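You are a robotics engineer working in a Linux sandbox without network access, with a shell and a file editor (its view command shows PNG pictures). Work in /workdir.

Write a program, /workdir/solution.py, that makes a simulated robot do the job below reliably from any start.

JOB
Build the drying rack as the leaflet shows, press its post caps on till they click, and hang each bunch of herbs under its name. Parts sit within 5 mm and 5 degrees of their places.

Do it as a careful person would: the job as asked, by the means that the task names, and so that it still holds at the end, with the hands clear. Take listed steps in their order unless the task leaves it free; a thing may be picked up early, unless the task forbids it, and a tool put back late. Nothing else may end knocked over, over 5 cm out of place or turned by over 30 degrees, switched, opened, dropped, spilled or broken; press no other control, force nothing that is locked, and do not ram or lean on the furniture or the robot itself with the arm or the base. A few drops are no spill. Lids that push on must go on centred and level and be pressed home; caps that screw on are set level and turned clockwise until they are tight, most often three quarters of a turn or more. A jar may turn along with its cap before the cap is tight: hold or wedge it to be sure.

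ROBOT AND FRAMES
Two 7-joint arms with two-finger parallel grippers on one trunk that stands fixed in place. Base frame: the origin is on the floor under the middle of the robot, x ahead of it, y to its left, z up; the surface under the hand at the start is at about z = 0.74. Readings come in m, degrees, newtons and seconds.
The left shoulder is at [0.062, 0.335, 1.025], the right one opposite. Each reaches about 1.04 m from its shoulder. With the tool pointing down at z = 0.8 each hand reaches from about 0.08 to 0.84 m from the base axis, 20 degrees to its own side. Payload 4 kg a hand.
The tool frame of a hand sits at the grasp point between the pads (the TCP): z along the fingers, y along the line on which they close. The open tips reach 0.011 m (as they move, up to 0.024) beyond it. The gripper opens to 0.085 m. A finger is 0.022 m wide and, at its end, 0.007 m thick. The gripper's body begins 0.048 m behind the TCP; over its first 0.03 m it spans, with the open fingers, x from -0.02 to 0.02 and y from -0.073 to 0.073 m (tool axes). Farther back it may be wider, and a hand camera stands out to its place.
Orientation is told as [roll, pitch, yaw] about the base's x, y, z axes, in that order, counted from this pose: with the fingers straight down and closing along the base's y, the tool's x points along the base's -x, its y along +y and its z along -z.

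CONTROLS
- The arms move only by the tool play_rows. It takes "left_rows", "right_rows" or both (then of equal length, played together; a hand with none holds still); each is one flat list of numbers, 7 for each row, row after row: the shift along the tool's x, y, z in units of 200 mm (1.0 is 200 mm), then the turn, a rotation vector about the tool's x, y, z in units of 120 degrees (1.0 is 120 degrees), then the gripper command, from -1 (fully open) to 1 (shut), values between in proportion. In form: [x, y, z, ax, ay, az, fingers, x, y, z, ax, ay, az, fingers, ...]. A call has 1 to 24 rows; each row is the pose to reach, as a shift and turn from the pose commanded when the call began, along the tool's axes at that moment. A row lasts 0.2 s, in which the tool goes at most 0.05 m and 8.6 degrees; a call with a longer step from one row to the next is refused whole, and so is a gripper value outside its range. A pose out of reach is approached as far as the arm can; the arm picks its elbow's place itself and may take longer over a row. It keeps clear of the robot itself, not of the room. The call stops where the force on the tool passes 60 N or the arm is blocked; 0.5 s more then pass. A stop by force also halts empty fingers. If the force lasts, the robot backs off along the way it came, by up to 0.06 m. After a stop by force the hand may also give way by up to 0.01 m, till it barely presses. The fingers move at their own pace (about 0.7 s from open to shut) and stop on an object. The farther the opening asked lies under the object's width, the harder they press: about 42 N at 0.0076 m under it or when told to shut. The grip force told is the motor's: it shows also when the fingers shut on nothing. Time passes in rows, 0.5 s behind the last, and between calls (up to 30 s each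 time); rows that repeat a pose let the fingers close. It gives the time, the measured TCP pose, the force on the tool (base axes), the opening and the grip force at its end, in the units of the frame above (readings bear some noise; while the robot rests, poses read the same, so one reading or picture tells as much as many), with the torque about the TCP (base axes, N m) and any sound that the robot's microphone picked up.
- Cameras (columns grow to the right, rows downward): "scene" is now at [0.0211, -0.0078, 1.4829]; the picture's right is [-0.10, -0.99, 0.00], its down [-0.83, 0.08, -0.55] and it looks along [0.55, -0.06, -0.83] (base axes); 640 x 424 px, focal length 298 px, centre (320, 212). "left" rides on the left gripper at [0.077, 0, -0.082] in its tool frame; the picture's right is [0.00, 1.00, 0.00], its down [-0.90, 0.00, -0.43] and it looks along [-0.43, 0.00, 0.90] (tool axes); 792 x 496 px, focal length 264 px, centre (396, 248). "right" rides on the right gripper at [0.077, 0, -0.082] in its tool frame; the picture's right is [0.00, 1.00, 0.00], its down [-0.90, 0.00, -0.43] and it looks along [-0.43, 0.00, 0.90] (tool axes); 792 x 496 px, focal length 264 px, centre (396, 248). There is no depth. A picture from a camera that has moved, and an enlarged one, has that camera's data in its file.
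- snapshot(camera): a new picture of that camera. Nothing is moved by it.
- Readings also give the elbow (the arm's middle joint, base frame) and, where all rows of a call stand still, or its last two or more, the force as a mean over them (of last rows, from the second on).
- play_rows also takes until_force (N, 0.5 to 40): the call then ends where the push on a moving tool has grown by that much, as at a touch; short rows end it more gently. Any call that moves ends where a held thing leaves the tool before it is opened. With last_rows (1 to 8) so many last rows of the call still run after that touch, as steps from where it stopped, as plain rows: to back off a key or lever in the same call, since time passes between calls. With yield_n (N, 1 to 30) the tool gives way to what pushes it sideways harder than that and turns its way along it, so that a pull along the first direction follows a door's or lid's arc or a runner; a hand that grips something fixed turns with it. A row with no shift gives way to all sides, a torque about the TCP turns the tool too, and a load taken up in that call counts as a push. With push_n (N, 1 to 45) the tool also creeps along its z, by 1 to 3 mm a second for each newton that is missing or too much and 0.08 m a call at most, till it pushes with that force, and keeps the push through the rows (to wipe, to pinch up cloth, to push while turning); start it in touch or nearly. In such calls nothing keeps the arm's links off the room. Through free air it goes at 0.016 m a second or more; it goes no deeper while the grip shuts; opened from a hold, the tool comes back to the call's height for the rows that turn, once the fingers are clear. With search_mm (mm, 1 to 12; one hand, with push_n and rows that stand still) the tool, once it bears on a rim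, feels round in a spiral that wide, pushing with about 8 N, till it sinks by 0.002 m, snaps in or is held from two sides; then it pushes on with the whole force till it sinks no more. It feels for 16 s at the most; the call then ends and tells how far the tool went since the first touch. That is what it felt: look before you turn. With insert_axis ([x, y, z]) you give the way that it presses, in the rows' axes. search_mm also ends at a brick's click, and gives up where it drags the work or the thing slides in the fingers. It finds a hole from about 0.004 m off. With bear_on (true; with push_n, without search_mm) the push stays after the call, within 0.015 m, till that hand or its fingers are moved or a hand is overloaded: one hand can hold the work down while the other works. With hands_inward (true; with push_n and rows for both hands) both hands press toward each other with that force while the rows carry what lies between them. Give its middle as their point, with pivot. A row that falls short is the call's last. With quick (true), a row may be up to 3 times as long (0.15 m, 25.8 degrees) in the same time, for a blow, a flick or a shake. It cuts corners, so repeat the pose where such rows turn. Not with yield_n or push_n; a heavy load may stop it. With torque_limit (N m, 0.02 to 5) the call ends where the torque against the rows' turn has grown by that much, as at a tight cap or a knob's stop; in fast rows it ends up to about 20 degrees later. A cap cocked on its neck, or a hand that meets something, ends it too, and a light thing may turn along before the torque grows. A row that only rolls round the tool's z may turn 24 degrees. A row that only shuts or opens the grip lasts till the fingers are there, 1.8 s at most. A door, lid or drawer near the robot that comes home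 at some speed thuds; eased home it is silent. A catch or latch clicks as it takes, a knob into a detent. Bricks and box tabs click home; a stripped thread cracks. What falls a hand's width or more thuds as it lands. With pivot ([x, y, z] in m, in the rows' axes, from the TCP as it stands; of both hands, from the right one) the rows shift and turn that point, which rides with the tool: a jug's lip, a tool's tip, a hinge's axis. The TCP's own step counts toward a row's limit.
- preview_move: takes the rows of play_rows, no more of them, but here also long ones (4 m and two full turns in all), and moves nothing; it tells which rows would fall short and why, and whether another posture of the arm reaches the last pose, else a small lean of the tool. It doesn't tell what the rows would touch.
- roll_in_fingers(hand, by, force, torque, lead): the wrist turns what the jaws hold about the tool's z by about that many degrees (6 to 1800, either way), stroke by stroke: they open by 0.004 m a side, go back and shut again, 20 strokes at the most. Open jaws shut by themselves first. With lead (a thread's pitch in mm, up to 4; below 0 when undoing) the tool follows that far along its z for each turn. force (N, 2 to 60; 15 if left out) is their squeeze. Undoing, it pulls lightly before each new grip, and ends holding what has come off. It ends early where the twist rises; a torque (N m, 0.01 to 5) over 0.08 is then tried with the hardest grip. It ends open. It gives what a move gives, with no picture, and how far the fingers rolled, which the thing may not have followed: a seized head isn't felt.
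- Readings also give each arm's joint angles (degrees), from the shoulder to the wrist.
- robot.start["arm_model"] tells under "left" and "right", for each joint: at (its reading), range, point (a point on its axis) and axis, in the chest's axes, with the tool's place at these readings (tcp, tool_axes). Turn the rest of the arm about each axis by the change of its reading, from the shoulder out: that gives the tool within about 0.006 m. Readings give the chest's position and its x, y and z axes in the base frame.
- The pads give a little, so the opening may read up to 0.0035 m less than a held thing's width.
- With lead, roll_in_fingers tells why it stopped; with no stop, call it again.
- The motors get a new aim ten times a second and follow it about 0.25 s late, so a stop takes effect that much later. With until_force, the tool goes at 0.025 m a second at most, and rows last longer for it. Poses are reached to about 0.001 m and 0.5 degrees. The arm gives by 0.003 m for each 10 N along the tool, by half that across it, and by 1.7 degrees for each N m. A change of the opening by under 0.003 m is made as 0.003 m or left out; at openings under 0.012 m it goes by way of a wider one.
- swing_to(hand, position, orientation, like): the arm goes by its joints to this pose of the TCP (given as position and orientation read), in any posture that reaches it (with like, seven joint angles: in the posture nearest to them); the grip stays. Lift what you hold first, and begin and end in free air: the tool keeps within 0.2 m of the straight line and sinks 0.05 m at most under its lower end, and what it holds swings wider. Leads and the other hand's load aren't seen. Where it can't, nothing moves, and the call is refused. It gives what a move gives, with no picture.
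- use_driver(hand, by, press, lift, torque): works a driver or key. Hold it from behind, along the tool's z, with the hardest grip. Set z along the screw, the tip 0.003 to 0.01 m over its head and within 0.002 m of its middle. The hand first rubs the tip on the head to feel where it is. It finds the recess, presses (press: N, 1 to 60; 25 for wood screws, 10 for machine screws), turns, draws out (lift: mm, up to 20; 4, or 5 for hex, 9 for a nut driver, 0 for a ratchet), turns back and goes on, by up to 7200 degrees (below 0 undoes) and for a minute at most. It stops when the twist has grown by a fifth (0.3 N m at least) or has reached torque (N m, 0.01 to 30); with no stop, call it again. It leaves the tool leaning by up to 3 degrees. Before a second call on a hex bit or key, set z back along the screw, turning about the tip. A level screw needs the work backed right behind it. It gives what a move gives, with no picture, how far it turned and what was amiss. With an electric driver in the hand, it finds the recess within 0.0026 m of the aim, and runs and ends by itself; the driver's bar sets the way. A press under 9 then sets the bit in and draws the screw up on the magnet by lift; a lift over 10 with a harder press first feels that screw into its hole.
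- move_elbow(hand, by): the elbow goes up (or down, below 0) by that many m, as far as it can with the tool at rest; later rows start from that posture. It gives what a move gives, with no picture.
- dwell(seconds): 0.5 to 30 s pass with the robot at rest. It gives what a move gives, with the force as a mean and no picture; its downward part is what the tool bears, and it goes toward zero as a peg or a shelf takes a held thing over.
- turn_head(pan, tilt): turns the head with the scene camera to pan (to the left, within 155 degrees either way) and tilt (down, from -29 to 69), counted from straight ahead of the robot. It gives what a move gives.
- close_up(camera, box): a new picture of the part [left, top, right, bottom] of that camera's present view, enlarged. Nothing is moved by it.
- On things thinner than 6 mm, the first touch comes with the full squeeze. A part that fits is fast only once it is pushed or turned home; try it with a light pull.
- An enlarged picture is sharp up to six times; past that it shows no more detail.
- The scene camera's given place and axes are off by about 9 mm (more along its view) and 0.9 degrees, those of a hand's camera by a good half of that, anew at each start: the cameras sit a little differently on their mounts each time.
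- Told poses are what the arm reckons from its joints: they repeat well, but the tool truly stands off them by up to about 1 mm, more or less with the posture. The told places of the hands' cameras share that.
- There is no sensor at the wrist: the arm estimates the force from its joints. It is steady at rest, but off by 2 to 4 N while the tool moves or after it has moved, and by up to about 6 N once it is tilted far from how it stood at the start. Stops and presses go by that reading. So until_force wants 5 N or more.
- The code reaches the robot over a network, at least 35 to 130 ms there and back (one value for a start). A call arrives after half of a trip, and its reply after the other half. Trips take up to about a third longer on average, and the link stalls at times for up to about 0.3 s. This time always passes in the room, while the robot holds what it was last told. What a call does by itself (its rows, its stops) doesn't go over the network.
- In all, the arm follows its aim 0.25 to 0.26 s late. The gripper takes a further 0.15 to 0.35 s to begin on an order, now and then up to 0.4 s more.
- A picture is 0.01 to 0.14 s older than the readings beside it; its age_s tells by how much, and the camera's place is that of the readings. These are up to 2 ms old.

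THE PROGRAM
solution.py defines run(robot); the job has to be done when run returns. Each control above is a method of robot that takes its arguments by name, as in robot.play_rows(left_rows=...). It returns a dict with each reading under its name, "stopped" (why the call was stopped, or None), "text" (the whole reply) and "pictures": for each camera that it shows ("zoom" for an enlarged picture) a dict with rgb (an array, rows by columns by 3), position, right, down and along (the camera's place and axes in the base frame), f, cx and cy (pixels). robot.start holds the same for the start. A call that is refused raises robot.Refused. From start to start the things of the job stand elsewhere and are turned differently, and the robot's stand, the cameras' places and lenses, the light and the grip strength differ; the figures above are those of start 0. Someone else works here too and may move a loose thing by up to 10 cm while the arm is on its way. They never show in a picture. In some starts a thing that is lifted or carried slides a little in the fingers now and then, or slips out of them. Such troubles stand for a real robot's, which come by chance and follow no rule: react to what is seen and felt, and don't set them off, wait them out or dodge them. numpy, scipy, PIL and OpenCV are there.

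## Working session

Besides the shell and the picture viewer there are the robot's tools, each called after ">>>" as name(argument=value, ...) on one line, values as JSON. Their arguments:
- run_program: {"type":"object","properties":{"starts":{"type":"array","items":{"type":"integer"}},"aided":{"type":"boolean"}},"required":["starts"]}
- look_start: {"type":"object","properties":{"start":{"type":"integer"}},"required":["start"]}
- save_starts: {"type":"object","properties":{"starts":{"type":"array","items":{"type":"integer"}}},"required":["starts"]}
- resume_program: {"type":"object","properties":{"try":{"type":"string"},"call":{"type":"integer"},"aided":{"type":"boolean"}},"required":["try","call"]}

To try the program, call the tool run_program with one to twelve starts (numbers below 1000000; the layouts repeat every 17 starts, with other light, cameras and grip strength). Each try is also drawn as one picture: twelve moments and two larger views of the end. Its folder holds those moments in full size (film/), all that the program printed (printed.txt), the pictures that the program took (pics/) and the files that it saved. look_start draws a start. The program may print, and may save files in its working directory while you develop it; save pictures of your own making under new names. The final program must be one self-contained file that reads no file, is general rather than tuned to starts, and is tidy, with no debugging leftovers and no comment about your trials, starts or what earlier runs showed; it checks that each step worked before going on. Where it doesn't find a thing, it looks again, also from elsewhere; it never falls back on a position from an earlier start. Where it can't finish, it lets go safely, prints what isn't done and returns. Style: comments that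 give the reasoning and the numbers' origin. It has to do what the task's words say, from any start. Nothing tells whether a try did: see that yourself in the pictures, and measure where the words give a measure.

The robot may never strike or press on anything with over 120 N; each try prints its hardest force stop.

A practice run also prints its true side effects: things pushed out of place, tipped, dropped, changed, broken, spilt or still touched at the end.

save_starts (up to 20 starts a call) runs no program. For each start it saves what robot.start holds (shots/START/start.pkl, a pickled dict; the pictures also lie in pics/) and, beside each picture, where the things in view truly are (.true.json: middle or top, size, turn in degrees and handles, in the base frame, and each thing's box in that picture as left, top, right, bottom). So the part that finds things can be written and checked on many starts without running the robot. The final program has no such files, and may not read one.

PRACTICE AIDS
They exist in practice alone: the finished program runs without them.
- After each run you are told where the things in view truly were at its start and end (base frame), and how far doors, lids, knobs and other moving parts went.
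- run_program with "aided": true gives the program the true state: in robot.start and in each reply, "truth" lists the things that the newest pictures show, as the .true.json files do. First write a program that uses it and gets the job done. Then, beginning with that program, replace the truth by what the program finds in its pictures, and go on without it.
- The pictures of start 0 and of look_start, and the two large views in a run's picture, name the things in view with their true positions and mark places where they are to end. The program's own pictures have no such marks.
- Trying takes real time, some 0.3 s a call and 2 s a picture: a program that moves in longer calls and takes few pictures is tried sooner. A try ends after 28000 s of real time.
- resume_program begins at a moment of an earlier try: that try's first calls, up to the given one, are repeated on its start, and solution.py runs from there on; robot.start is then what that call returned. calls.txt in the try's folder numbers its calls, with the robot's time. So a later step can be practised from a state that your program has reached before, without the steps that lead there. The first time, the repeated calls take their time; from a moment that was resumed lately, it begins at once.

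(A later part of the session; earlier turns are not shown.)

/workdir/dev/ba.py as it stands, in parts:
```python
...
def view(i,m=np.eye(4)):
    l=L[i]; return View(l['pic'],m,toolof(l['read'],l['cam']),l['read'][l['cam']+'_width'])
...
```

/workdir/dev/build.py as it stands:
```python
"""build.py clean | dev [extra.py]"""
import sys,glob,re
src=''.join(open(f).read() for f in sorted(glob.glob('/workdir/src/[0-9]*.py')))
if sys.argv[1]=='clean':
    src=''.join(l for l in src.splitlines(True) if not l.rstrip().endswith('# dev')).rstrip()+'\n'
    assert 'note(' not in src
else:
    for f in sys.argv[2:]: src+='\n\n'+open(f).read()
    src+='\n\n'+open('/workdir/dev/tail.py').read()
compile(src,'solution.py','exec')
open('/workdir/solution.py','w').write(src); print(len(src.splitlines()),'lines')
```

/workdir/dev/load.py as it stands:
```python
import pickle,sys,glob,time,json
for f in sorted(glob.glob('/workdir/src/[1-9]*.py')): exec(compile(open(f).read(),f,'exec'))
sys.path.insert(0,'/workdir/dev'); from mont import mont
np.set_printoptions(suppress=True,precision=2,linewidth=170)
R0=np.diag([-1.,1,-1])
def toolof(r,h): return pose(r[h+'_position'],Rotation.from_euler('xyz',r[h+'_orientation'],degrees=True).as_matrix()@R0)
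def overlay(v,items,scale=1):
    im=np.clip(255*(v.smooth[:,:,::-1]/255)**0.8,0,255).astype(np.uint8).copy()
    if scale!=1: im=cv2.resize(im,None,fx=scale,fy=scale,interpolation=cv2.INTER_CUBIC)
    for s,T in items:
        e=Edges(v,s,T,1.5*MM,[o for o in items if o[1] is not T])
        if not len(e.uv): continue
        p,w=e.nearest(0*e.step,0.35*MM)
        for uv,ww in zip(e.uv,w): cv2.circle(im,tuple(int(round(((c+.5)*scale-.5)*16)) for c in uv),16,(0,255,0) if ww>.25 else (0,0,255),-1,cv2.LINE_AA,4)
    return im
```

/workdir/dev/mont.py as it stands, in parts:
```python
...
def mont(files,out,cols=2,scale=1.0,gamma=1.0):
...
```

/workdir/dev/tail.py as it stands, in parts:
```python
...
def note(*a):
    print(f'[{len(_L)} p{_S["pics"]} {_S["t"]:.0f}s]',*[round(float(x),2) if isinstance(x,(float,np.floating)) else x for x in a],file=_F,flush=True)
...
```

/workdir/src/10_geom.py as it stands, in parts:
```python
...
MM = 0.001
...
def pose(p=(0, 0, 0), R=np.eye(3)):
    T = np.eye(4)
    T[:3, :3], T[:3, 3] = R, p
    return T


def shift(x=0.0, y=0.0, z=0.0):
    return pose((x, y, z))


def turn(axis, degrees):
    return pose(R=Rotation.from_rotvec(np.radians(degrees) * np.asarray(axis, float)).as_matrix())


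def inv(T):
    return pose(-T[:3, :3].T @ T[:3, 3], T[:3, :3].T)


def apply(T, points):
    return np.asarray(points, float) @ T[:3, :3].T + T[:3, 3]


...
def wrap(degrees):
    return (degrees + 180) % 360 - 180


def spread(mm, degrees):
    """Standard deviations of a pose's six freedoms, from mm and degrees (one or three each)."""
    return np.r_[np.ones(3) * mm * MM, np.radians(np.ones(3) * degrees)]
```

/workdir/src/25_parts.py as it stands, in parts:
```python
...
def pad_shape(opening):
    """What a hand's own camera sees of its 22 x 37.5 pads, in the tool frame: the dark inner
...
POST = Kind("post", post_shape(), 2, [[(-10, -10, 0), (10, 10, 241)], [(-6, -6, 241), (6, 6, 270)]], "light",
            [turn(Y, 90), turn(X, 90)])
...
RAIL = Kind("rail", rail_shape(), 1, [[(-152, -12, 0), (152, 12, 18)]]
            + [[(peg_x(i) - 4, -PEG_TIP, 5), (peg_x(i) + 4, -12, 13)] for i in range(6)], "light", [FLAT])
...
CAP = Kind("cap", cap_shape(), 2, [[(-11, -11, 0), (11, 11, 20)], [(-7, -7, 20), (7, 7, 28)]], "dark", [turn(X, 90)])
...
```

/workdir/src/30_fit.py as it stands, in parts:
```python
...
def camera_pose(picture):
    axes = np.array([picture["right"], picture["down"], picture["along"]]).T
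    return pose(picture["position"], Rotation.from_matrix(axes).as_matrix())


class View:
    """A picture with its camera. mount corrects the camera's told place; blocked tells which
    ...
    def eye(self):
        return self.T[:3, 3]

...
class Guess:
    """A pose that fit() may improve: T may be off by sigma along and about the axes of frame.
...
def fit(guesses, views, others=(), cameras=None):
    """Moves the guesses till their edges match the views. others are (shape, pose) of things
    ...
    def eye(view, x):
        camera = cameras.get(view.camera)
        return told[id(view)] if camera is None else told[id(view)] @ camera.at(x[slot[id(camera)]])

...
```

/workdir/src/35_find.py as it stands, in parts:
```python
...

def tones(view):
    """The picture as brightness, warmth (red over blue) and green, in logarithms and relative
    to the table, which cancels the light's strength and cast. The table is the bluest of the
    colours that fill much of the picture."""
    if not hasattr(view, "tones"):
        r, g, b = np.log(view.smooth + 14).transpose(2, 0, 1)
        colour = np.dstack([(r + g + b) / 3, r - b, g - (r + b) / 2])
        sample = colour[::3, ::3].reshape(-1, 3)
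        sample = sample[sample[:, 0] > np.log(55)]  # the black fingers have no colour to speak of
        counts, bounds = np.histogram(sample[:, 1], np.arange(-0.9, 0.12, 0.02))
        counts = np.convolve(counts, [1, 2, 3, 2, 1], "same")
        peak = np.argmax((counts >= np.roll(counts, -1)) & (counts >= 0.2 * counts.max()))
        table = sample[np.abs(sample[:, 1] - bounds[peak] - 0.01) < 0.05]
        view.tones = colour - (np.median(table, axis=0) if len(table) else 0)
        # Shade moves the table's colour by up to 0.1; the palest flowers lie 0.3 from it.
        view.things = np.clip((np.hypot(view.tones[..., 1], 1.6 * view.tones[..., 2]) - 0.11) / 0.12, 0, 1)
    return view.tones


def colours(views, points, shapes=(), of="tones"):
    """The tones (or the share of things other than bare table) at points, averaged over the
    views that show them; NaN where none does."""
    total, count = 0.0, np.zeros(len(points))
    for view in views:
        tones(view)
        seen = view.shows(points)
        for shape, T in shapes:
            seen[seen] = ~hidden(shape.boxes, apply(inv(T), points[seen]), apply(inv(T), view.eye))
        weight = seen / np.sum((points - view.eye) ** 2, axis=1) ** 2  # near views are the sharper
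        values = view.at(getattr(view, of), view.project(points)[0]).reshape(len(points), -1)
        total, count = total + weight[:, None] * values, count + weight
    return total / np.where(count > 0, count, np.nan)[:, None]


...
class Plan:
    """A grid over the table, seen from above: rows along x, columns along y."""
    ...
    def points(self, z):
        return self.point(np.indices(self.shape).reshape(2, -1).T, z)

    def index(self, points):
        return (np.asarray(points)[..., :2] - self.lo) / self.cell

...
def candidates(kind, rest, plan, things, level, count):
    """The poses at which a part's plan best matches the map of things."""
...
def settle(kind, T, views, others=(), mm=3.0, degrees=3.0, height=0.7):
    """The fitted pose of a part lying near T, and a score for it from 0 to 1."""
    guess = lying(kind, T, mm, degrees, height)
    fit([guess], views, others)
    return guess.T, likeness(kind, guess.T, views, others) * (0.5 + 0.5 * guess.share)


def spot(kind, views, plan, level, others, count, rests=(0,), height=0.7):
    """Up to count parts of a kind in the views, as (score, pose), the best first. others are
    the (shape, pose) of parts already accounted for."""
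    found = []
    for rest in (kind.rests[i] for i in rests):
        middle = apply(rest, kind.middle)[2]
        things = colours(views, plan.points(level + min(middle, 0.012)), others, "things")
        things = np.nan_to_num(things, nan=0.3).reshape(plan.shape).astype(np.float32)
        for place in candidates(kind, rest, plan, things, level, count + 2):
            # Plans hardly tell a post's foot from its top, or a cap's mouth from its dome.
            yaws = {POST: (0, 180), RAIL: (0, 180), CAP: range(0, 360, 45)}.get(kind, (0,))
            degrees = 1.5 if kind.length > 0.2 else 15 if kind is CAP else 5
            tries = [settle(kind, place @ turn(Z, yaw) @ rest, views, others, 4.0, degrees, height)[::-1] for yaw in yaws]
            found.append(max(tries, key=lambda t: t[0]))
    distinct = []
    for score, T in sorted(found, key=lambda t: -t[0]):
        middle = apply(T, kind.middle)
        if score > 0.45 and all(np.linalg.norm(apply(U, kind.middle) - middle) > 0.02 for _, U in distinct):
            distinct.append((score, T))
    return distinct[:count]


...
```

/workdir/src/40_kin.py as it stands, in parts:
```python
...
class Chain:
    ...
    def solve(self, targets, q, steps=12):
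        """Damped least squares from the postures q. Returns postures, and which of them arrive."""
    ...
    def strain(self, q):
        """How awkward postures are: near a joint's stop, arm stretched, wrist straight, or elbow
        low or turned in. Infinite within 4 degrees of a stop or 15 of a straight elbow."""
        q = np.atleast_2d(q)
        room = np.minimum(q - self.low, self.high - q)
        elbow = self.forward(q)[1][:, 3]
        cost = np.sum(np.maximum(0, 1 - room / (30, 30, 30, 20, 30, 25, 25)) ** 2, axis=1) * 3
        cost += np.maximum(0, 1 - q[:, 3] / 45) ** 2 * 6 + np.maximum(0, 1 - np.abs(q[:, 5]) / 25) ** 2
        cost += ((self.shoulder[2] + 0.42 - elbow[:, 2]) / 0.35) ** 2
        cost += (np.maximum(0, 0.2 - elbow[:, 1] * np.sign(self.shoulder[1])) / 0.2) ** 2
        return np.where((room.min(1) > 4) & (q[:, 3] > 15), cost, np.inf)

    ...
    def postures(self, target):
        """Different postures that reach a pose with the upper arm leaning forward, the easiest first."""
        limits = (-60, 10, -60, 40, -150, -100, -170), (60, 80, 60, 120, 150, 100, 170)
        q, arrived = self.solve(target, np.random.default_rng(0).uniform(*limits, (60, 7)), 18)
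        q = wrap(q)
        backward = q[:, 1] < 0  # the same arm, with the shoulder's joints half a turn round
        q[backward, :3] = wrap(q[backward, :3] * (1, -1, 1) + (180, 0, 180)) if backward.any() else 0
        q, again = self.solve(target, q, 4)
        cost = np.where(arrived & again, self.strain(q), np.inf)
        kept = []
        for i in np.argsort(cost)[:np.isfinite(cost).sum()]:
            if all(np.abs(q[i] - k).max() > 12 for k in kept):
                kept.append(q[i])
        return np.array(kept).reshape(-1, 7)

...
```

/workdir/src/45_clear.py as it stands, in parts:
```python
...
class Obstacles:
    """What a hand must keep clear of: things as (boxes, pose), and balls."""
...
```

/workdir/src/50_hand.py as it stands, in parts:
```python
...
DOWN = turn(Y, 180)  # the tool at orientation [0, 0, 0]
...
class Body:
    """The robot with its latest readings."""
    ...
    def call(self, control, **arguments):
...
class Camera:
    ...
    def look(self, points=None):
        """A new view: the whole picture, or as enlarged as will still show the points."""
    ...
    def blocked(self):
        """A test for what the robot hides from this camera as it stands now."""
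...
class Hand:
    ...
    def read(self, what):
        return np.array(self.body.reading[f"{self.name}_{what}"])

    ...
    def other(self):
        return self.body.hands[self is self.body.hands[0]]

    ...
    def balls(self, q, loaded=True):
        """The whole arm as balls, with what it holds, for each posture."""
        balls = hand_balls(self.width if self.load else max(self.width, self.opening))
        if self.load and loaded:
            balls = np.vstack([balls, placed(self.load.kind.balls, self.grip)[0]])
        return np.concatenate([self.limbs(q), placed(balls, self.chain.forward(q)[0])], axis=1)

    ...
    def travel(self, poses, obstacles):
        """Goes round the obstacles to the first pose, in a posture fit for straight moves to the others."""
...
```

View /workdir/pics/m.png

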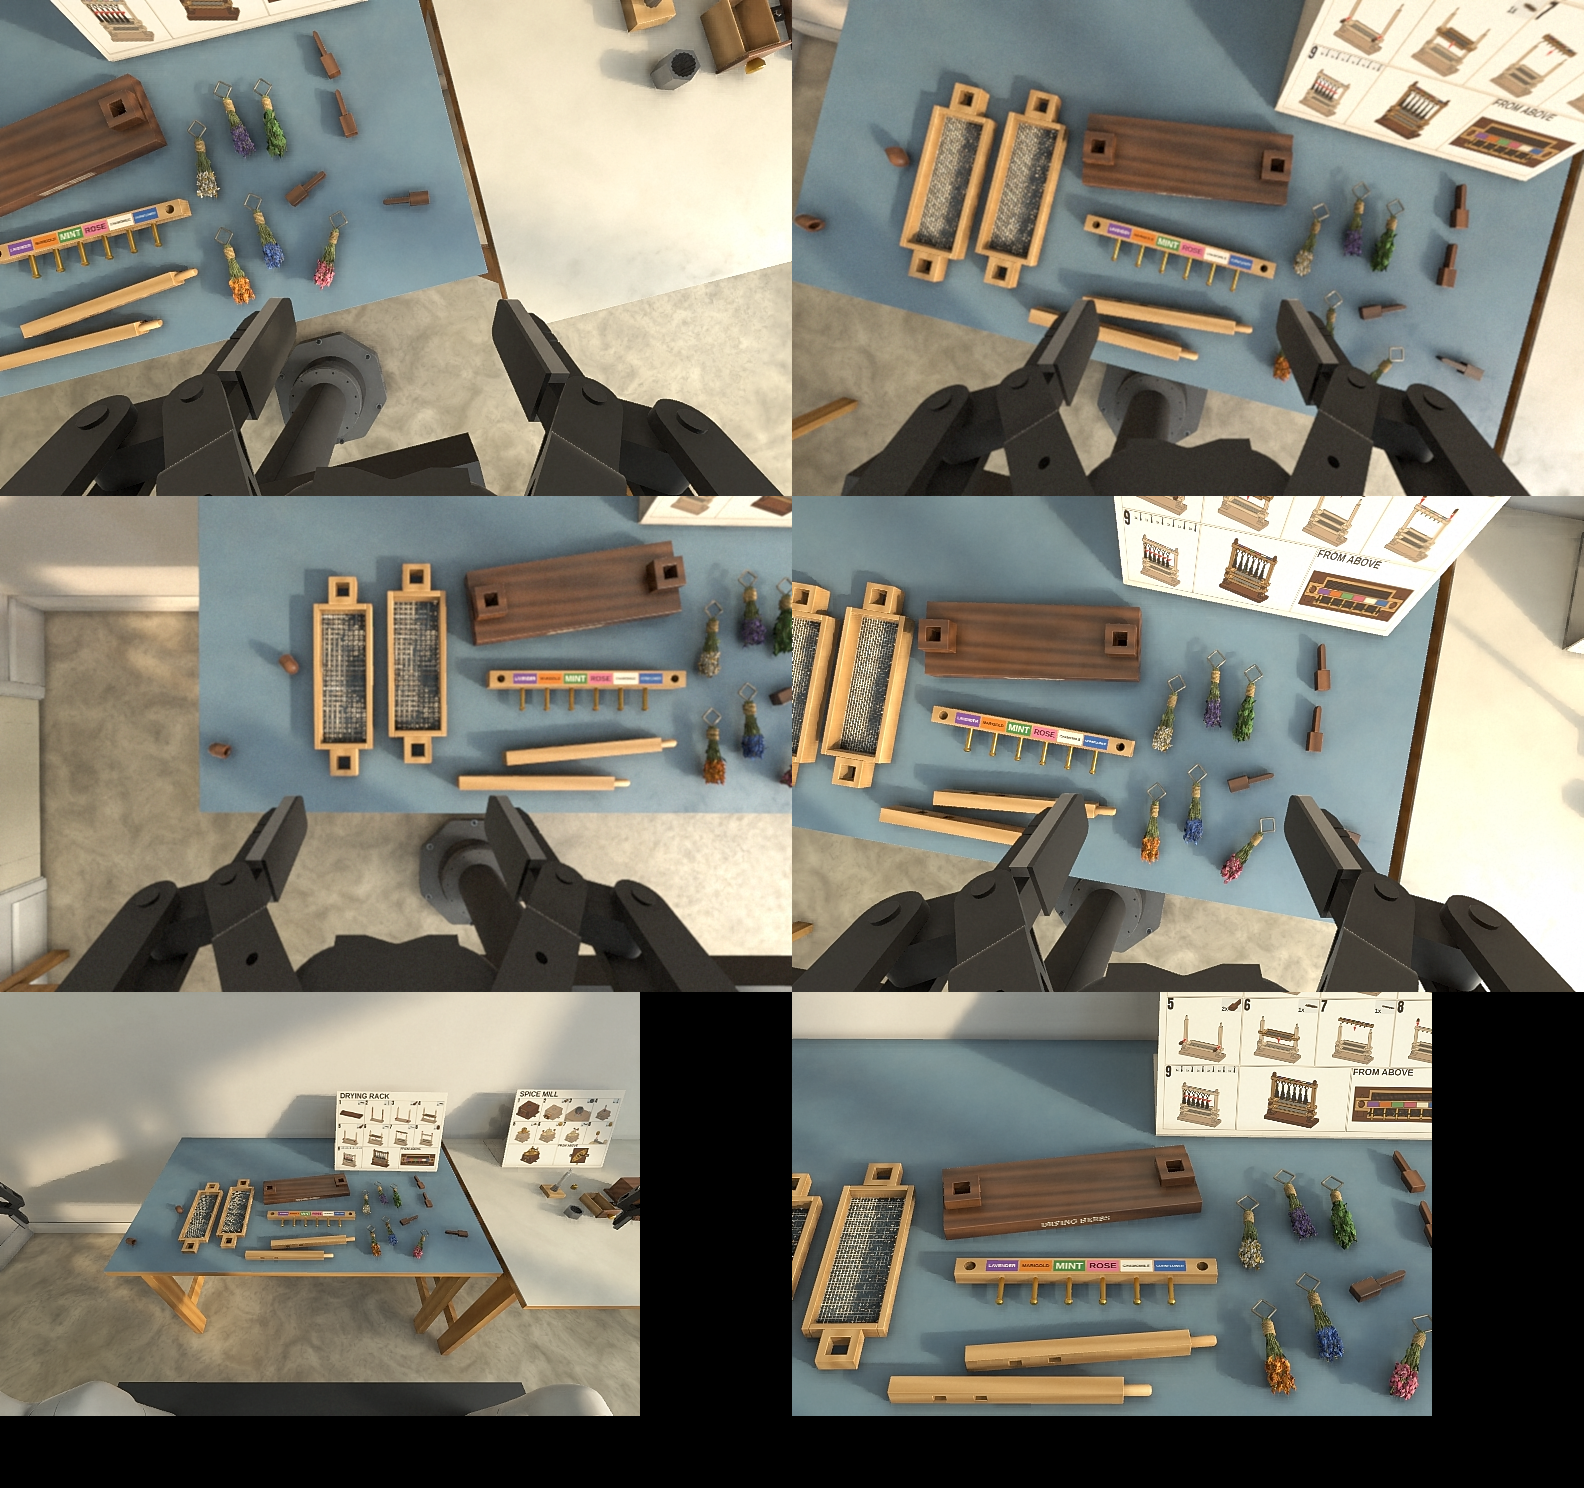

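```bash
cd /workdir; python3 - <<'E'
p='/workdir/src/40_kin.py'; s=open(p).read()
a=s.index('        """Different postures that reach'); b=s.index('        kept = []')
s=s[:a]+'''        """Different postures that reach a pose, the easiest first."""
        limits = (-70, 10, -60, 40, -150, -100, -170), (70, 80, 60, 120, 150, 100, 170)
        q, arrived = self.solve(target, np.random.default_rng(0).uniform(*limits, (60, 7)), 20)
        q = wrap(q)
        cost = np.where(arrived, self.strain(q), np.inf)
'''+s[b:]
s=s.replace('''        cost += ((self.shoulder[2] + 0.42 - elbow[:, 2]) / 0.35) ** 2
''','''        cost += ((self.shoulder[2] + 0.42 - elbow[:, 2]) / 0.35) ** 2 + (q[:, 2] / 130) ** 2
''')
s=s.replace("or elbow\n        low or turned in.","or elbow\n        low or turned in.")
open(p,'w').write(s)
p='/workdir/src/35_find.py'; s=open(p).read()
a=s.index('def tones(view):'); b=s.index('def colours(')
s=s[:a]+'''def tones(view):
    """The picture as brightness, warmth (red over blue) and green, in logarithms and relative
    to the table, which cancels the light's strength and cast. In a camera's first picture the
    table is the bluest of the colours that fill much of it."""
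    if not hasattr(view, "tones"):
        r, g, b = np.log(view.smooth + 14).transpose(2, 0, 1)
        colour = np.dstack([(r + g + b) / 3, r - b, g - (r + b) / 2])
        sample = colour[::3, ::3].reshape(-1, 3)
        sample = sample[sample[:, 0] > np.log(55)]  # the black fingers have no colour to speak of
        if view.camera.table is None:
            counts, bounds = np.histogram(sample[:, 1], np.arange(-0.9, 0.12, 0.02))
            counts = np.convolve(counts, [1, 2, 3, 2, 1], "same")
            peak = np.argmax((counts >= np.roll(counts, -1)) & (counts >= 0.2 * counts.max()))
            view.camera.table = np.median(sample[np.abs(sample[:, 1] - bounds[peak] - 0.01) < 0.05], axis=0)
        table = sample[np.abs(sample[:, 1:] - view.camera.table[1:]).max(1) < 0.06]
        view.tones = colour - (np.median(table, axis=0) if len(table) > 1000 else view.camera.table)
        # Shade moves the table's colour by up to 0.1; the palest flowers lie 0.3 from it.
        view.things = np.clip((np.hypot(view.tones[..., 1], 1.6 * view.tones[..., 2]) - 0.11) / 0.12, 0, 1)
    return view.tones


'''+s[b:]
open(p,'w').write(s)
E
cat > dev/x_survey.py <<'E'
def overlook(hand, x, y, z, yaw=0):
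    R = turn(Z, 180 + yaw) @ DOWN @ turn(Y, 25.5)
    return shift(x, y, z) @ R @ pose(-hand.camera.told[:3, 3])
def run(robot):
    body=Body(robot); L,R=body.hands
    room=[(np.array([[(0.2,-1,0),(1.5,1,0.79)],[(0.72,-1,0),(1.5,0.1,1.0)],[(0.95,-1,0),(1.5,1,2)],[(-0.2,-0.42,0),(0.13,0.42,0.89)],[(-0.1,-0.08,0),(0.08,0.08,1.6)]]),np.eye(4))]
    def to(h,T): h.travel([T],Obstacles(room,h.other.balls(h.other.q)[0]))
    body.call('turn_head',pan=0,tilt=50)
    v=body.scene.look()
    plan=Plan((0.15,-0.9),(1.25,0.9),0.01); P=plan.points(0.74)
    bare=(colours([v],P,of='things')[:,0]<0.3).reshape(plan.shape)
    bare=cv2.morphologyEx(bare.astype(np.uint8),cv2.MORPH_OPEN,np.ones((3,3)))>0
    lo,hi=np.percentile(P[bare.ravel()],[0.5,99.5],axis=0); note(lo,hi)
    xf,yc=lo[0],(lo[1]+hi[1])/2
    for h in (R,L):
        to(h,shift(xf+0.09,yc+0.28*h.side,1.07)@DOWN); h.camera.look()
    for h in (R,L):
        to(h,overlook(h,xf+0.27,yc+0.25*h.side,1.17)); h.camera.look()
    for h in (L,R): to(h,shift(0.32,0.52*h.side,1.08)@turn(Z,180+45*h.side)@DOWN)
    body.scene.look()
    body.scene.look(np.array([(xf+0.1,0.2,0.74),(xf+0.5,-0.2,0.74),(xf+0.1,-0.2,0.74)]))
E
python3 dev/build.py dev dev/x_survey.py
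```

```text
1199 lines
```

>>> run_program(starts=[1,7,9,10,11,12,13,16])

```text
start 1: the program ran to its end; ended at 38 s after 18 calls; force stops 0; side effects: none; picture: runs/010_start1/film.png
truly, at the start (base frame, m): rack base middle [0.574, -0.055, 0.757], turned -98.0 degrees; rack post middle [0.28, -0.065, 0.75], turned 92.0 degrees; drying screen middle [0.418, 0.188, 0.748], turned 0.0 degrees; wooden key middle [0.343, -0.523, 0.746], turned -57.0 degrees; wooden key middle [0.601, -0.583, 0.746], turned -46.0 degrees; rack post middle [0.339, -0.03, 0.75], turned 83.0 degrees; drying screen middle [0.453, 0.351, 0.748], turned -3.0 degrees; wooden key middle [0.527, -0.503, 0.746], turned 166.0 degrees; wooden key middle [0.647, -0.469, 0.746], turned -157.0 degrees; lavender bunch middle [0.532, -0.322, 0.752], turned -84.0 degrees; marigold bunch middle [0.354, -0.268, 0.752], turned -88.0 degrees; mint bunch middle [0.552, -0.396, 0.752], turned -87.0 degrees; rose bunch middle [0.374, -0.429, 0.752], turned -57.0 degrees; chamomile bunch middle [0.495, -0.258, 0.752], turned -93.0 degrees; cornflower bunch middle [0.34, -0.337, 0.752], turned -92.0 degrees; peg rail middle [0.424, -0.048, 0.749], turned -94.0 degrees
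truly, at the end (base frame, m): rack base middle [0.574, -0.055, 0.757], turned -98.0 degrees; rack post middle [0.28, -0.065, 0.75], turned 92.0 degrees; drying screen middle [0.418, 0.188, 0.748], turned 0.0 degrees; wooden key middle [0.343, -0.523, 0.746], turned -57.0 degrees; wooden key middle [0.601, -0.583, 0.746], turned -46.0 degrees; rack post middle [0.339, -0.03, 0.75], turned 83.0 degrees; drying screen middle [0.453, 0.351, 0.748], turned -3.0 degrees; wooden key middle [0.527, -0.503, 0.746], turned 166.0 degrees; wooden key middle [0.647, -0.469, 0.746], turned -157.0 degrees; lavender bunch middle [0.532, -0.322, 0.752], turned -84.0 degrees; marigold bunch middle [0.354, -0.268, 0.752], turned -88.0 degrees; mint bunch middle [0.552, -0.396, 0.752], turned -87.0 degrees; rose bunch middle [0.374, -0.429, 0.752], turned -57.0 degrees; chamomile bunch middle [0.495, -0.258, 0.752], turned -93.0 degrees; cornflower bunch middle [0.34, -0.337, 0.752], turned -92.0 degrees; peg rail middle [0.424, -0.048, 0.749], turned -94.0 degrees
real 34 cpu 1 calls 18 {'t': 38.0, 'pics': 7}

start 7: the program ran to its end; ended at 37 s after 20 calls; force stops 0; side effects: none; picture: runs/010_start7/film.png
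truly, at the start (base frame, m): rack base middle [0.712, -0.009, 0.757], turned -93.0 degrees; rack post middle [0.448, -0.012, 0.75], turned 92.0 degrees; drying screen middle [0.676, 0.234, 0.748], turned -177.0 degrees; wooden key middle [0.531, -0.484, 0.746], turned -10.0 degrees; wooden key middle [0.724, -0.531, 0.746], turned 138.0 degrees; rack post middle [0.493, -0.018, 0.75], turned 90.0 degrees; drying screen middle [0.62, 0.381, 0.748], turned 5.0 degrees; wooden key middle [0.464, -0.464, 0.746], turned 127.0 degrees; wooden key middle [0.639, -0.445, 0.746], turned -131.0 degrees; lavender bunch middle [0.682, -0.267, 0.752], turned -91.0 degrees; marigold bunch middle [0.525, -0.212, 0.752], turned -91.0 degrees; mint bunch middle [0.666, -0.355, 0.752], turned -98.0 degrees; rose bunch middle [0.506, -0.35, 0.752], turned -92.0 degrees; chamomile bunch middle [0.684, -0.215, 0.752], turned -87.0 degrees; cornflower bunch middle [0.541, -0.295, 0.752], turned -92.0 degrees; peg rail middle [0.576, -0.014, 0.749], turned -91.0 degrees
truly, at the end (base frame, m): rack base middle [0.712, -0.009, 0.757], turned -93.0 degrees; rack post middle [0.448, -0.012, 0.75], turned 92.0 degrees; drying screen middle [0.676, 0.234, 0.748], turned -177.0 degrees; wooden key middle [0.531, -0.484, 0.746], turned -10.0 degrees; wooden key middle [0.724, -0.531, 0.746], turned 138.0 degrees; rack post middle [0.493, -0.018, 0.75], turned 90.0 degrees; drying screen middle [0.62, 0.381, 0.748], turned 5.0 degrees; wooden key middle [0.464, -0.464, 0.746], turned 127.0 degrees; wooden key middle [0.639, -0.445, 0.746], turned -131.0 degrees; lavender bunch middle [0.682, -0.267, 0.752], turned -91.0 degrees; marigold bunch middle [0.525, -0.212, 0.752], turned -91.0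 degrees; mint bunch middle [0.666, -0.355, 0.752], turned -98.0 degrees; rose bunch middle [0.506, -0.35, 0.752], turned -92.0 degrees; chamomile bunch middle [0.684, -0.215, 0.752], turned -87.0 degrees; cornflower bunch middle [0.541, -0.295, 0.752], turned -92.0 degrees; peg rail middle [0.576, -0.014, 0.749], turned -91.0 degrees
real 34 cpu 1 calls 20 {'t': 36.9, 'pics': 7}

start 9: the program ran to its end; ended at 39 s after 19 calls; force stops 0; side effects: none; picture: runs/010_start9/film.png
truly, at the start (base frame, m): rack base middle [0.711, 0.079, 0.757], turned -3.0 degrees; rack post middle [0.341, 0.03, 0.75], turned 87.0 degrees; drying screen middle [0.47, 0.237, 0.748], turned -4.0 degrees; wooden key middle [0.517, -0.451, 0.746], turned 164.0 degrees; wooden key middle [0.365, -0.48, 0.746], turned 140.0 degrees; rack post middle [0.391, 0.006, 0.75], turned 88.0 degrees; drying screen middle [0.483, 0.357, 0.748], turned 0.0 degrees; wooden key middle [0.363, -0.411, 0.746], turned -98.0 degrees; wooden key middle [0.618, -0.414, 0.746], turned -70.0 degrees; lavender bunch middle [0.568, -0.263, 0.752], turned -90.0 degrees; marigold bunch middle [0.445, -0.193, 0.752], turned -89.0 degrees; mint bunch middle [0.571, -0.337, 0.752], turned -91.0 degrees; rose bunch middle [0.384, -0.341, 0.752], turned -98.0 degrees; chamomile bunch middle [0.601, -0.183, 0.752], turned -109.0 degrees; cornflower bunch middle [0.404, -0.261, 0.752], turned -100.0 degrees; peg rail middle [0.483, 0.013, 0.749], turned -91.0 degrees
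truly, at the end (base frame, m): rack base middle [0.711, 0.079, 0.757], turned -3.0 degrees; rack post middle [0.341, 0.03, 0.75], turned 87.0 degrees; drying screen middle [0.47, 0.237, 0.748], turned -4.0 degrees; wooden key middle [0.517, -0.451, 0.746], turned 164.0 degrees; wooden key middle [0.365, -0.48, 0.746], turned 140.0 degrees; rack post middle [0.391, 0.006, 0.75], turned 88.0 degrees; drying screen middle [0.483, 0.357, 0.748], turned 0.0 degrees; wooden key middle [0.363, -0.411, 0.746], turned -98.0 degrees; wooden key middle [0.618, -0.414, 0.746], turned -70.0 degrees; lavender bunch middle [0.568, -0.263, 0.752], turned -90.0 degrees; marigold bunch middle [0.445, -0.193, 0.752], turned -89.0 degrees; mint bunch middle [0.571, -0.337, 0.752], turned -91.0 degrees; rose bunch middle [0.384, -0.341, 0.752], turned -98.0 degrees; chamomile bunch middle [0.601, -0.183, 0.752], turned -109.0 degrees; cornflower bunch middle [0.404, -0.261, 0.752], turned -100.0 degrees; peg rail middle [0.483, 0.013, 0.749], turned -91.0 degrees
real 35 cpu 1 calls 19 {'t': 39.1, 'pics': 7}

start 10: the program ran to its end; ended at 37 s after 19 calls; force stops 0; side effects: none; picture: runs/010_start10/film.png
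truly, at the start (base frame, m): rack base middle [0.705, -0.02, 0.757], turned 166.0 degrees; rack post middle [0.339, -0.08, 0.75], turned 94.0 degrees; drying screen middle [0.478, 0.17, 0.748], turned 5.0 degrees; wooden key middle [0.39, -0.575, 0.746], turned 140.0 degrees; wooden key middle [0.362, -0.451, 0.746], turned -45.0 degrees; rack post middle [0.391, -0.038, 0.75], turned 93.0 degrees; drying screen middle [0.525, 0.305, 0.748], turned -2.0 degrees; wooden key middle [0.599, -0.481, 0.746], turned -96.0 degrees; wooden key middle [0.492, -0.499, 0.746], turned 34.0 degrees; lavender bunch middle [0.603, -0.326, 0.752], turned -80.0 degrees; marigold bunch middle [0.415, -0.262, 0.752], turned -102.0 degrees; mint bunch middle [0.67, -0.413, 0.752], turned -76.0 degrees; rose bunch middle [0.488, -0.389, 0.752], turned -92.0 degrees; chamomile bunch middle [0.599, -0.248, 0.752], turned -88.0 degrees; cornflower bunch middle [0.416, -0.332, 0.752], turned -83.0 degrees; peg rail middle [0.582, -0.159, 0.749], turned 0.0 degrees
truly, at the end (base frame, m): rack base middle [0.705, -0.02, 0.757], turned 166.0 degrees; rack post middle [0.339, -0.08, 0.75], turned 94.0 degrees; drying screen middle [0.478, 0.17, 0.748], turned 5.0 degrees; wooden key middle [0.39, -0.575, 0.746], turned 140.0 degrees; wooden key middle [0.362, -0.451, 0.746], turned -45.0 degrees; rack post middle [0.391, -0.038, 0.75], turned 93.0 degrees; drying screen middle [0.525, 0.305, 0.748], turned -2.0 degrees; wooden key middle [0.599, -0.481, 0.746], turned -96.0 degrees; wooden key middle [0.492, -0.499, 0.746], turned 34.0 degrees; lavender bunch middle [0.603, -0.326, 0.752], turned -80.0 degrees; marigold bunch middle [0.415, -0.262, 0.752], turned -102.0 degrees;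 mint bunch middle [0.67, -0.413, 0.752], turned -76.0 degrees; rose bunch middle [0.488, -0.389, 0.752], turned -92.0 degrees; chamomile bunch middle [0.599, -0.248, 0.752], turned -88.0 degrees; cornflower bunch middle [0.416, -0.332, 0.752], turned -83.0 degrees; peg rail middle [0.582, -0.159, 0.749], turned 0.0 degrees
real 33 cpu 1 calls 19 {'t': 36.6, 'pics': 7}

start 11: the program ran to its end; ended at 39 s after 19 calls; force stops 0; side effects: none; picture: runs/010_start11/film.png
truly, at the start (base frame, m): rack base middle [0.734, -0.001, 0.757], turned -14.0 degrees; rack post middle [0.361, -0.019, 0.75], turned 92.0 degrees; drying screen middle [0.484, 0.183, 0.748], turned 2.0 degrees; wooden key middle [0.355, -0.547, 0.746], turned 40.0 degrees; wooden key middle [0.561, -0.563, 0.746], turned -30.0 degrees; rack post middle [0.403, -0.05, 0.75], turned 90.0 degrees; drying screen middle [0.504, 0.307, 0.748], turned -1.0 degrees; wooden key middle [0.634, -0.52, 0.746], turned -176.0 degrees; wooden key middle [0.456, -0.519, 0.746], turned 134.0 degrees; lavender bunch middle [0.637, -0.328, 0.752], turned -90.0 degrees; marigold bunch middle [0.425, -0.25, 0.752], turned -91.0 degrees; mint bunch middle [0.644, -0.419, 0.752], turned -85.0 degrees; rose bunch middle [0.439, -0.371, 0.752], turned -89.0 degrees; chamomile bunch middle [0.657, -0.199, 0.752], turned -122.0 degrees; cornflower bunch middle [0.422, -0.314, 0.752], turned -88.0 degrees; peg rail middle [0.492, -0.041, 0.749], turned 80.0 degrees
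truly, at the end (base frame, m): rack base middle [0.734, -0.001, 0.757], turned -14.0 degrees; rack post middle [0.361, -0.019, 0.75], turned 92.0 degrees; drying screen middle [0.484, 0.183, 0.748], turned 2.0 degrees; wooden key middle [0.355, -0.547, 0.746], turned 40.0 degrees; wooden key middle [0.561, -0.563, 0.746], turned -30.0 degrees; rack post middle [0.403, -0.05, 0.75], turned 90.0 degrees; drying screen middle [0.504, 0.307, 0.748], turned -1.0 degrees; wooden key middle [0.634, -0.52, 0.746], turned -176.0 degrees; wooden key middle [0.456, -0.519, 0.746], turned 134.0 degrees; lavender bunch middle [0.637, -0.328, 0.752], turned -90.0 degrees; marigold bunch middle [0.425, -0.25, 0.752], turned -91.0 degrees; mint bunch middle [0.644, -0.419, 0.752], turned -85.0 degrees; rose bunch middle [0.439, -0.371, 0.752], turned -89.0 degrees; chamomile bunch middle [0.657, -0.199, 0.752], turned -122.0 degrees; cornflower bunch middle [0.422, -0.314, 0.752], turned -88.0 degrees; peg rail middle [0.492, -0.041, 0.749], turned 80.0 degrees
real 31 cpu 1 calls 19 {'t': 39.3, 'pics': 7}

start 12: the program ran to its end; ended at 30 s after 17 calls; force stops 0; side effects: none; picture: runs/010_start12/film.png
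truly, at the start (base frame, m): rack base middle [0.774, 0.092, 0.757], turned -88.0 degrees; rack post middle [0.498, 0.105, 0.75], turned 82.0 degrees; drying screen middle [0.666, 0.349, 0.748], turned 0.0 degrees; wooden key middle [0.631, -0.373, 0.746], turned -143.0 degrees; wooden key middle [0.705, -0.352, 0.746], turned -5.0 degrees; rack post middle [0.553, 0.1, 0.75], turned 90.0 degrees; drying screen middle [0.655, 0.459, 0.748], turned 0.0 degrees; wooden key middle [0.567, -0.407, 0.746], turned 175.0 degrees; wooden key middle [0.597, -0.295, 0.746], turned 109.0 degrees; lavender bunch middle [0.743, -0.178, 0.752], turned -83.0 degrees; marigold bunch middle [0.575, -0.111, 0.752], turned -97.0 degrees; mint bunch middle [0.79, -0.244, 0.752], turned -95.0 degrees; rose bunch middle [0.586, -0.23, 0.752], turned -91.0 degrees; chamomile bunch middle [0.724, -0.119, 0.752], turned -92.0 degrees; cornflower bunch middle [0.579, -0.171, 0.752], turned -87.0 degrees; peg rail middle [0.636, 0.105, 0.749], turned -80.0 degrees
truly, at the end (base frame, m): rack base middle [0.774, 0.092, 0.757], turned -88.0 degrees; rack post middle [0.498, 0.105, 0.75], turned 82.0 degrees; drying screen middle [0.666, 0.349, 0.748], turned 0.0 degrees; wooden key middle [0.631, -0.373, 0.746], turned -143.0 degrees; wooden key middle [0.705, -0.352, 0.746], turned -5.0 degrees; rack post middle [0.553, 0.1, 0.75], turned 90.0 degrees; drying screen middle [0.655, 0.459, 0.748], turned 0.0 degrees; wooden key middle [0.567, -0.407, 0.746], turned 175.0 degrees; wooden key middle [0.597, -0.295, 0.746], turned 109.0 degrees; lavender bunch middle [0.743, -0.178, 0.752], turned -83.0 degrees; marigold bunch middle [0.575, -0.111, 0.752], turned -97.0 degrees; mint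 bunch middle [0.79, -0.244, 0.752], turned -95.0 degrees; rose bunch middle [0.586, -0.23, 0.752], turned -91.0 degrees; chamomile bunch middle [0.724, -0.119, 0.752], turned -92.0 degrees; cornflower bunch middle [0.579, -0.171, 0.752], turned -87.0 degrees; peg rail middle [0.636, 0.105, 0.749], turned -80.0 degrees
real 24 cpu 1 calls 17 {'t': 29.3, 'pics': 7}

start 13: the program ran to its end; ended at 27 s after 17 calls; force stops 0; side effects: none; picture: runs/010_start13/film.png
truly, at the start (base frame, m): rack base middle [0.693, 0.032, 0.757], turned -91.0 degrees; rack post middle [0.452, 0.041, 0.75], turned 92.0 degrees; drying screen middle [0.608, 0.284, 0.748], turned 6.0 degrees; wooden key middle [0.438, -0.294, 0.746], turned 7.0 degrees; wooden key middle [0.793, -0.114, 0.746], turned 174.0 degrees; rack post middle [0.503, 0.065, 0.75], turned 90.0 degrees; drying screen middle [0.573, 0.449, 0.748], turned -6.0 degrees; wooden key middle [0.473, -0.432, 0.746], turned 133.0 degrees; wooden key middle [0.778, -0.439, 0.746], turned 116.0 degrees; lavender bunch middle [0.703, -0.214, 0.752], turned -94.0 degrees; marigold bunch middle [0.52, -0.144, 0.752], turned -86.0 degrees; mint bunch middle [0.737, -0.293, 0.752], turned -75.0 degrees; rose bunch middle [0.569, -0.338, 0.752], turned -105.0 degrees; chamomile bunch middle [0.686, -0.16, 0.752], turned -90.0 degrees; cornflower bunch middle [0.553, -0.259, 0.752], turned -92.0 degrees; peg rail middle [0.569, 0.049, 0.749], turned -94.0 degrees
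truly, at the end (base frame, m): rack base middle [0.693, 0.032, 0.757], turned -91.0 degrees; rack post middle [0.452, 0.041, 0.75], turned 92.0 degrees; drying screen middle [0.608, 0.284, 0.748], turned 6.0 degrees; wooden key middle [0.438, -0.294, 0.746], turned 7.0 degrees; wooden key middle [0.793, -0.114, 0.746], turned 174.0 degrees; rack post middle [0.503, 0.065, 0.75], turned 90.0 degrees; drying screen middle [0.573, 0.449, 0.748], turned -6.0 degrees; wooden key middle [0.473, -0.432, 0.746], turned 133.0 degrees; wooden key middle [0.778, -0.439, 0.746], turned 116.0 degrees; lavender bunch middle [0.703, -0.214, 0.752], turned -94.0 degrees; marigold bunch middle [0.52, -0.144, 0.752], turned -86.0 degrees; mint bunch middle [0.737, -0.293, 0.752], turned -75.0 degrees; rose bunch middle [0.569, -0.338, 0.752], turned -105.0 degrees; chamomile bunch middle [0.686, -0.16, 0.752], turned -90.0 degrees; cornflower bunch middle [0.553, -0.259, 0.752], turned -92.0 degrees; peg rail middle [0.569, 0.049, 0.749], turned -94.0 degrees
real 23 cpu 1 calls 17 {'t': 27.2, 'pics': 7}

start 16: the program ran to its end; ended at 39 s after 19 calls; force stops 0; side effects: none; picture: runs/010_start16/film.png
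truly, at the start (base frame, m): rack base middle [0.849, -0.039, 0.757], turned -166.0 degrees; rack post middle [0.431, -0.09, 0.75], turned 91.0 degrees; drying screen middle [0.584, 0.196, 0.748], turned 1.0 degrees; wooden key middle [0.463, -0.477, 0.746], turned 129.0 degrees; wooden key middle [0.582, -0.586, 0.746], turned 14.0 degrees; rack post middle [0.482, -0.094, 0.75], turned 92.0 degrees; drying screen middle [0.605, 0.309, 0.748], turned 0.0 degrees; wooden key middle [0.596, -0.45, 0.746], turned -140.0 degrees; wooden key middle [0.708, -0.529, 0.746], turned 141.0 degrees; lavender bunch middle [0.708, -0.323, 0.752], turned -84.0 degrees; marigold bunch middle [0.522, -0.272, 0.752], turned -88.0 degrees; mint bunch middle [0.722, -0.431, 0.752], turned -92.0 degrees; rose bunch middle [0.562, -0.374, 0.752], turned -93.0 degrees; chamomile bunch middle [0.667, -0.261, 0.752], turned -91.0 degrees; cornflower bunch middle [0.521, -0.322, 0.752], turned -90.0 degrees; peg rail middle [0.606, -0.032, 0.749], turned -85.0 degrees
truly, at the end (base frame, m): rack base middle [0.849, -0.039, 0.757], turned -166.0 degrees; rack post middle [0.431, -0.09, 0.75], turned 91.0 degrees; drying screen middle [0.584, 0.196, 0.748], turned 1.0 degrees; wooden key middle [0.463, -0.477, 0.746], turned 129.0 degrees; wooden key middle [0.582, -0.586, 0.746], turned 14.0 degrees; rack post middle [0.482, -0.094, 0.75], turned 92.0 degrees; drying screen middle [0.605, 0.309, 0.748], turned 0.0 degrees; wooden key middle [0.596, -0.45, 0.746], turned -140.0 degrees; wooden key middle [0.708, -0.529, 0.746], turned 141.0 degrees; lavender bunch middle [0.708, -0.323, 0.752], turned -84.0 degrees; marigold bunch middle [0.522, -0.272, 0.752], turned -88.0 degrees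; mint bunch middle [0.722, -0.431, 0.752], turned -92.0 degrees; rose bunch middle [0.562, -0.374, 0.752], turned -93.0 degrees; chamomile bunch middle [0.667, -0.261, 0.752], turned -91.0 degrees; cornflower bunch middle [0.521, -0.322, 0.752], turned -90.0 degrees; peg rail middle [0.606, -0.032, 0.749], turned -85.0 degrees
real 31 cpu 1 calls 19 {'t': 38.6, 'pics': 7}
```

```bash
cd /workdir; python3 - <<'E'
p='/workdir/src/35_find.py'; s=open(p).read()
a=s.index('def spot('); 
s=s[:a]+'''def spot(kind, views, plan, things, level, others, count, rests=(0,), height=0.5):
    """Up to count parts of a kind as (score, pose), the best first. things is the map of what
    is still unexplained, and others are the (shape, pose) of the parts already known."""
    found = []
    for rest in (kind.rests[i] for i in rests):
        for place in candidates(kind, rest, plan, things, level, count + 2):
            # Plans hardly tell a post's foot from its top, or a cap's mouth from its dome.
            yaws = {POST: (0, 180), RAIL: (0, 180), CAP: range(0, 360, 45)}.get(kind, (0,))
            degrees = 1.5 if kind.length > 0.2 else 15 if kind is CAP else 5
            tries = [settle(kind, place @ turn(Z, yaw) @ rest, views, others, 3.0, degrees, height)[::-1] for yaw in yaws]
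            found.append(max(tries, key=lambda t: t[0]))
    note(kind.name, np.array(sorted((f[0] for f in found), reverse=True)))  # dev
    distinct = []
    for score, T in sorted(found, key=lambda t: -t[0]):
        middle = apply(T, kind.middle)
        if score > LIKELY and all(np.linalg.norm(apply(U, kind.middle) - middle) > 0.02 for _, U in distinct):
            distinct.append((score, T))
    return distinct[:count]


def calibrate_on_pads(view, tool, opening):
    """The shift of a hand's camera that lays the pads where it sees them. Its place is told to
    about 3 mm across its view and 6 mm along it."""
    tries = [Guess(pad_shape(opening), pose(view.T[:3, 2] * depth * MM) @ tool, spread(3, 0), tool) for depth in (-12, -6, 0, 6, 12)]
    for pads in tries:
        fit([pads], [view])
    pads = max(tries, key=lambda g: g.share)
    pads.sigma = spread(1, 0) + 1e-6
    fit([pads], [view])
    note("pads", pads.share, (pads.T - tool)[:3, 3] / MM)  # dev
    return inv(view.T) @ tool @ inv(pads.T) @ view.T


'''
s=s.replace('''def tones(view):''','''LIKELY = 0.45  # parts in plain view score 0.6 to 0.95, and look-alikes under 0.4


def tones(view):''')
open(p,'w').write(s)
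E
cat > dev/replay.py <<'E'
exec(open('/workdir/dev/load.py').read())
import os
def note(*a): print(*[round(float(x),2) if isinstance(x,(float,np.floating)) else x for x in a],flush=True)
class End(Exception): pass
def load_run(d):
    start,L=pickle.load(open(d+'/log.pkl','rb'))
    for k,p in start['pictures'].items(): p['rgb']=cv2.imread(f'{d}/pics/000_{k}.png')[:,:,::-1]
    files=[f for f in sorted(glob.glob(d+'/pics/*.png')) if '/000_' not in f]; i=0
    for n,kw,r in L:
        for p in r.get('pictures',{}).values(): p['file']=files[i]; i+=1
    return start,L
class Replay:
    class Refused(Exception): pass
    def __init__(s,d): s.start,s.L=load_run(d); s.i=0
    def __getattr__(s,name):
        def f(**kw):
            if s.i>=len(s.L): raise End('log ends')
            n,k,r=s.L[s.i]; s.i+=1
            if n!=name: raise End(f'call {s.i}: {name} but log has {n}')
            if 'refused' in r: raise s.Refused(r['refused'])
            r=dict(r); r['pictures']={a:dict(p,rgb=cv2.imread(p['file'])[:,:,::-1]) for a,p in r['pictures'].items()}
            return r
        return f
def all_views(d):
    """every picture of a run as a View, with the body's state at that moment"""
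    R=Replay(d); body=Body(R); out=[]
    for n,kw,r in R.L:
        if 'refused' in r: R.i+=1; continue
        if n in('snapshot','close_up'):
            cam=body.scene if kw['camera']=='scene' else body.hands[kw['camera']=='right'].camera
            rep=body.call(n); p=list(rep['pictures'].values())[0]
            if cam.hand: cam.hand.tool=camera_pose(p)@inv(cam.told)
            v=View(cam,p,np.eye(4),cam.blocked()); v.tool=cam.hand.tool if cam.hand else None; v.width=cam.hand.width if cam.hand else None; v.call=R.i; out.append(v)
        else: body.call(n)
    return body,out
E
cat > dev/t_sv.py <<'E'
exec(open('/workdir/dev/replay.py').read())
ims=[]
for d in sorted(glob.glob('/workdir/runs/010_*')):
    body,V=all_views(d); print(d,open(d+'/notes.txt').readline().strip())
    H=V[1:5]
    for v in H[:2]:
        m=calibrate_on_pads(v,v.tool,v.width)
        for u in H:
            if u.camera is v.camera: u.T=u.T@m
    plan=Plan((0.2,-0.75),(1.2,0.75),3*MM); t=time.time()
    P=plan.points(0.752)
    th=np.nan_to_num(colours(H,P,of='things'),nan=0.5).reshape(plan.shape)
    to=np.nan_to_num(colours(H,P)).reshape(plan.shape+(3,)); print(time.time()-t)
    ims.append(np.dstack([th,np.clip(0.5+to[...,0]/2,0,1),np.clip(to[...,1],0,1)])[::-1,::-1]*255)
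mont([i.astype(np.uint8).copy() for i in ims],'/workdir/pics/m.png',3,1.2,1)
E
python3 dev/t_sv.py
```

```text
/workdir/runs/010_start1 [2 p1 1s] [ 0.15 -0.9   0.74] [1.25 0.89 0.74]
pads 0.82 [ -0.17  -4.72 -11.55]
pads 1.0 [ 6.8  -4.02 -6.94]
0.8836703300476074
/workdir/runs/010_start10 [2 p1 1s] [ 0.3  -0.66  0.74] [1.01 0.55 0.74]
pads 0.92 [ 0.71  1.08 -6.23]
pads 1.0 [-0.01 -2.12 -2.8 ]
0.8159136772155762
/workdir/runs/010_start11 [2 p1 1s] [ 0.22 -0.88  0.74] [1.25 0.9  0.74]
pads 0.63 [-4.39 -2.56 -2.84]
pads 0.91 [ 0.89  2.05 -2.13]
0.8333814144134521
/workdir/runs/010_start12 [2 p1 1s] [ 0.44 -0.49  0.74] [1.12 0.68 0.74]
pads 0.77 [ 0.63 -6.54  0.69]
pads 1.0 [2.77 0.07 4.07]
0.7125568389892578
/workdir/runs/010_start13 [2 p1 1s] [ 0.41 -0.53  0.74] [1.11 0.66 0.74]
pads 0.91 [  4.89   4.37 -13.69]
pads 1.0 [-0.49  5.78  4.3 ]
0.7565762996673584
/workdir/runs/010_start16 [2 p1 1s] [ 0.15 -0.89  0.74] [1.25 0.88 0.74]
pads 0.58 [-3.27  0.87 -6.48]
pads 0.64 [-2.82 -0.06  3.02]
0.8499577045440674
/workdir/runs/010_start7 [2 p1 1s] [ 0.38 -0.56  0.74] [1.04 0.6  0.74]
pads 0.6 [-1.88 -1.08 -2.41]
pads 0.6 [-5.84  2.    5.36]
0.771338939666748
/workdir/runs/010_start9 [2 p1 1s] [ 0.3  -0.58  0.74] [1.   0.63 0.74]
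pads 1.0 [ 3.18  2.38 -5.71]
pads 0.87 [  1.74   1.26 -11.92]
0.8272874355316162
```

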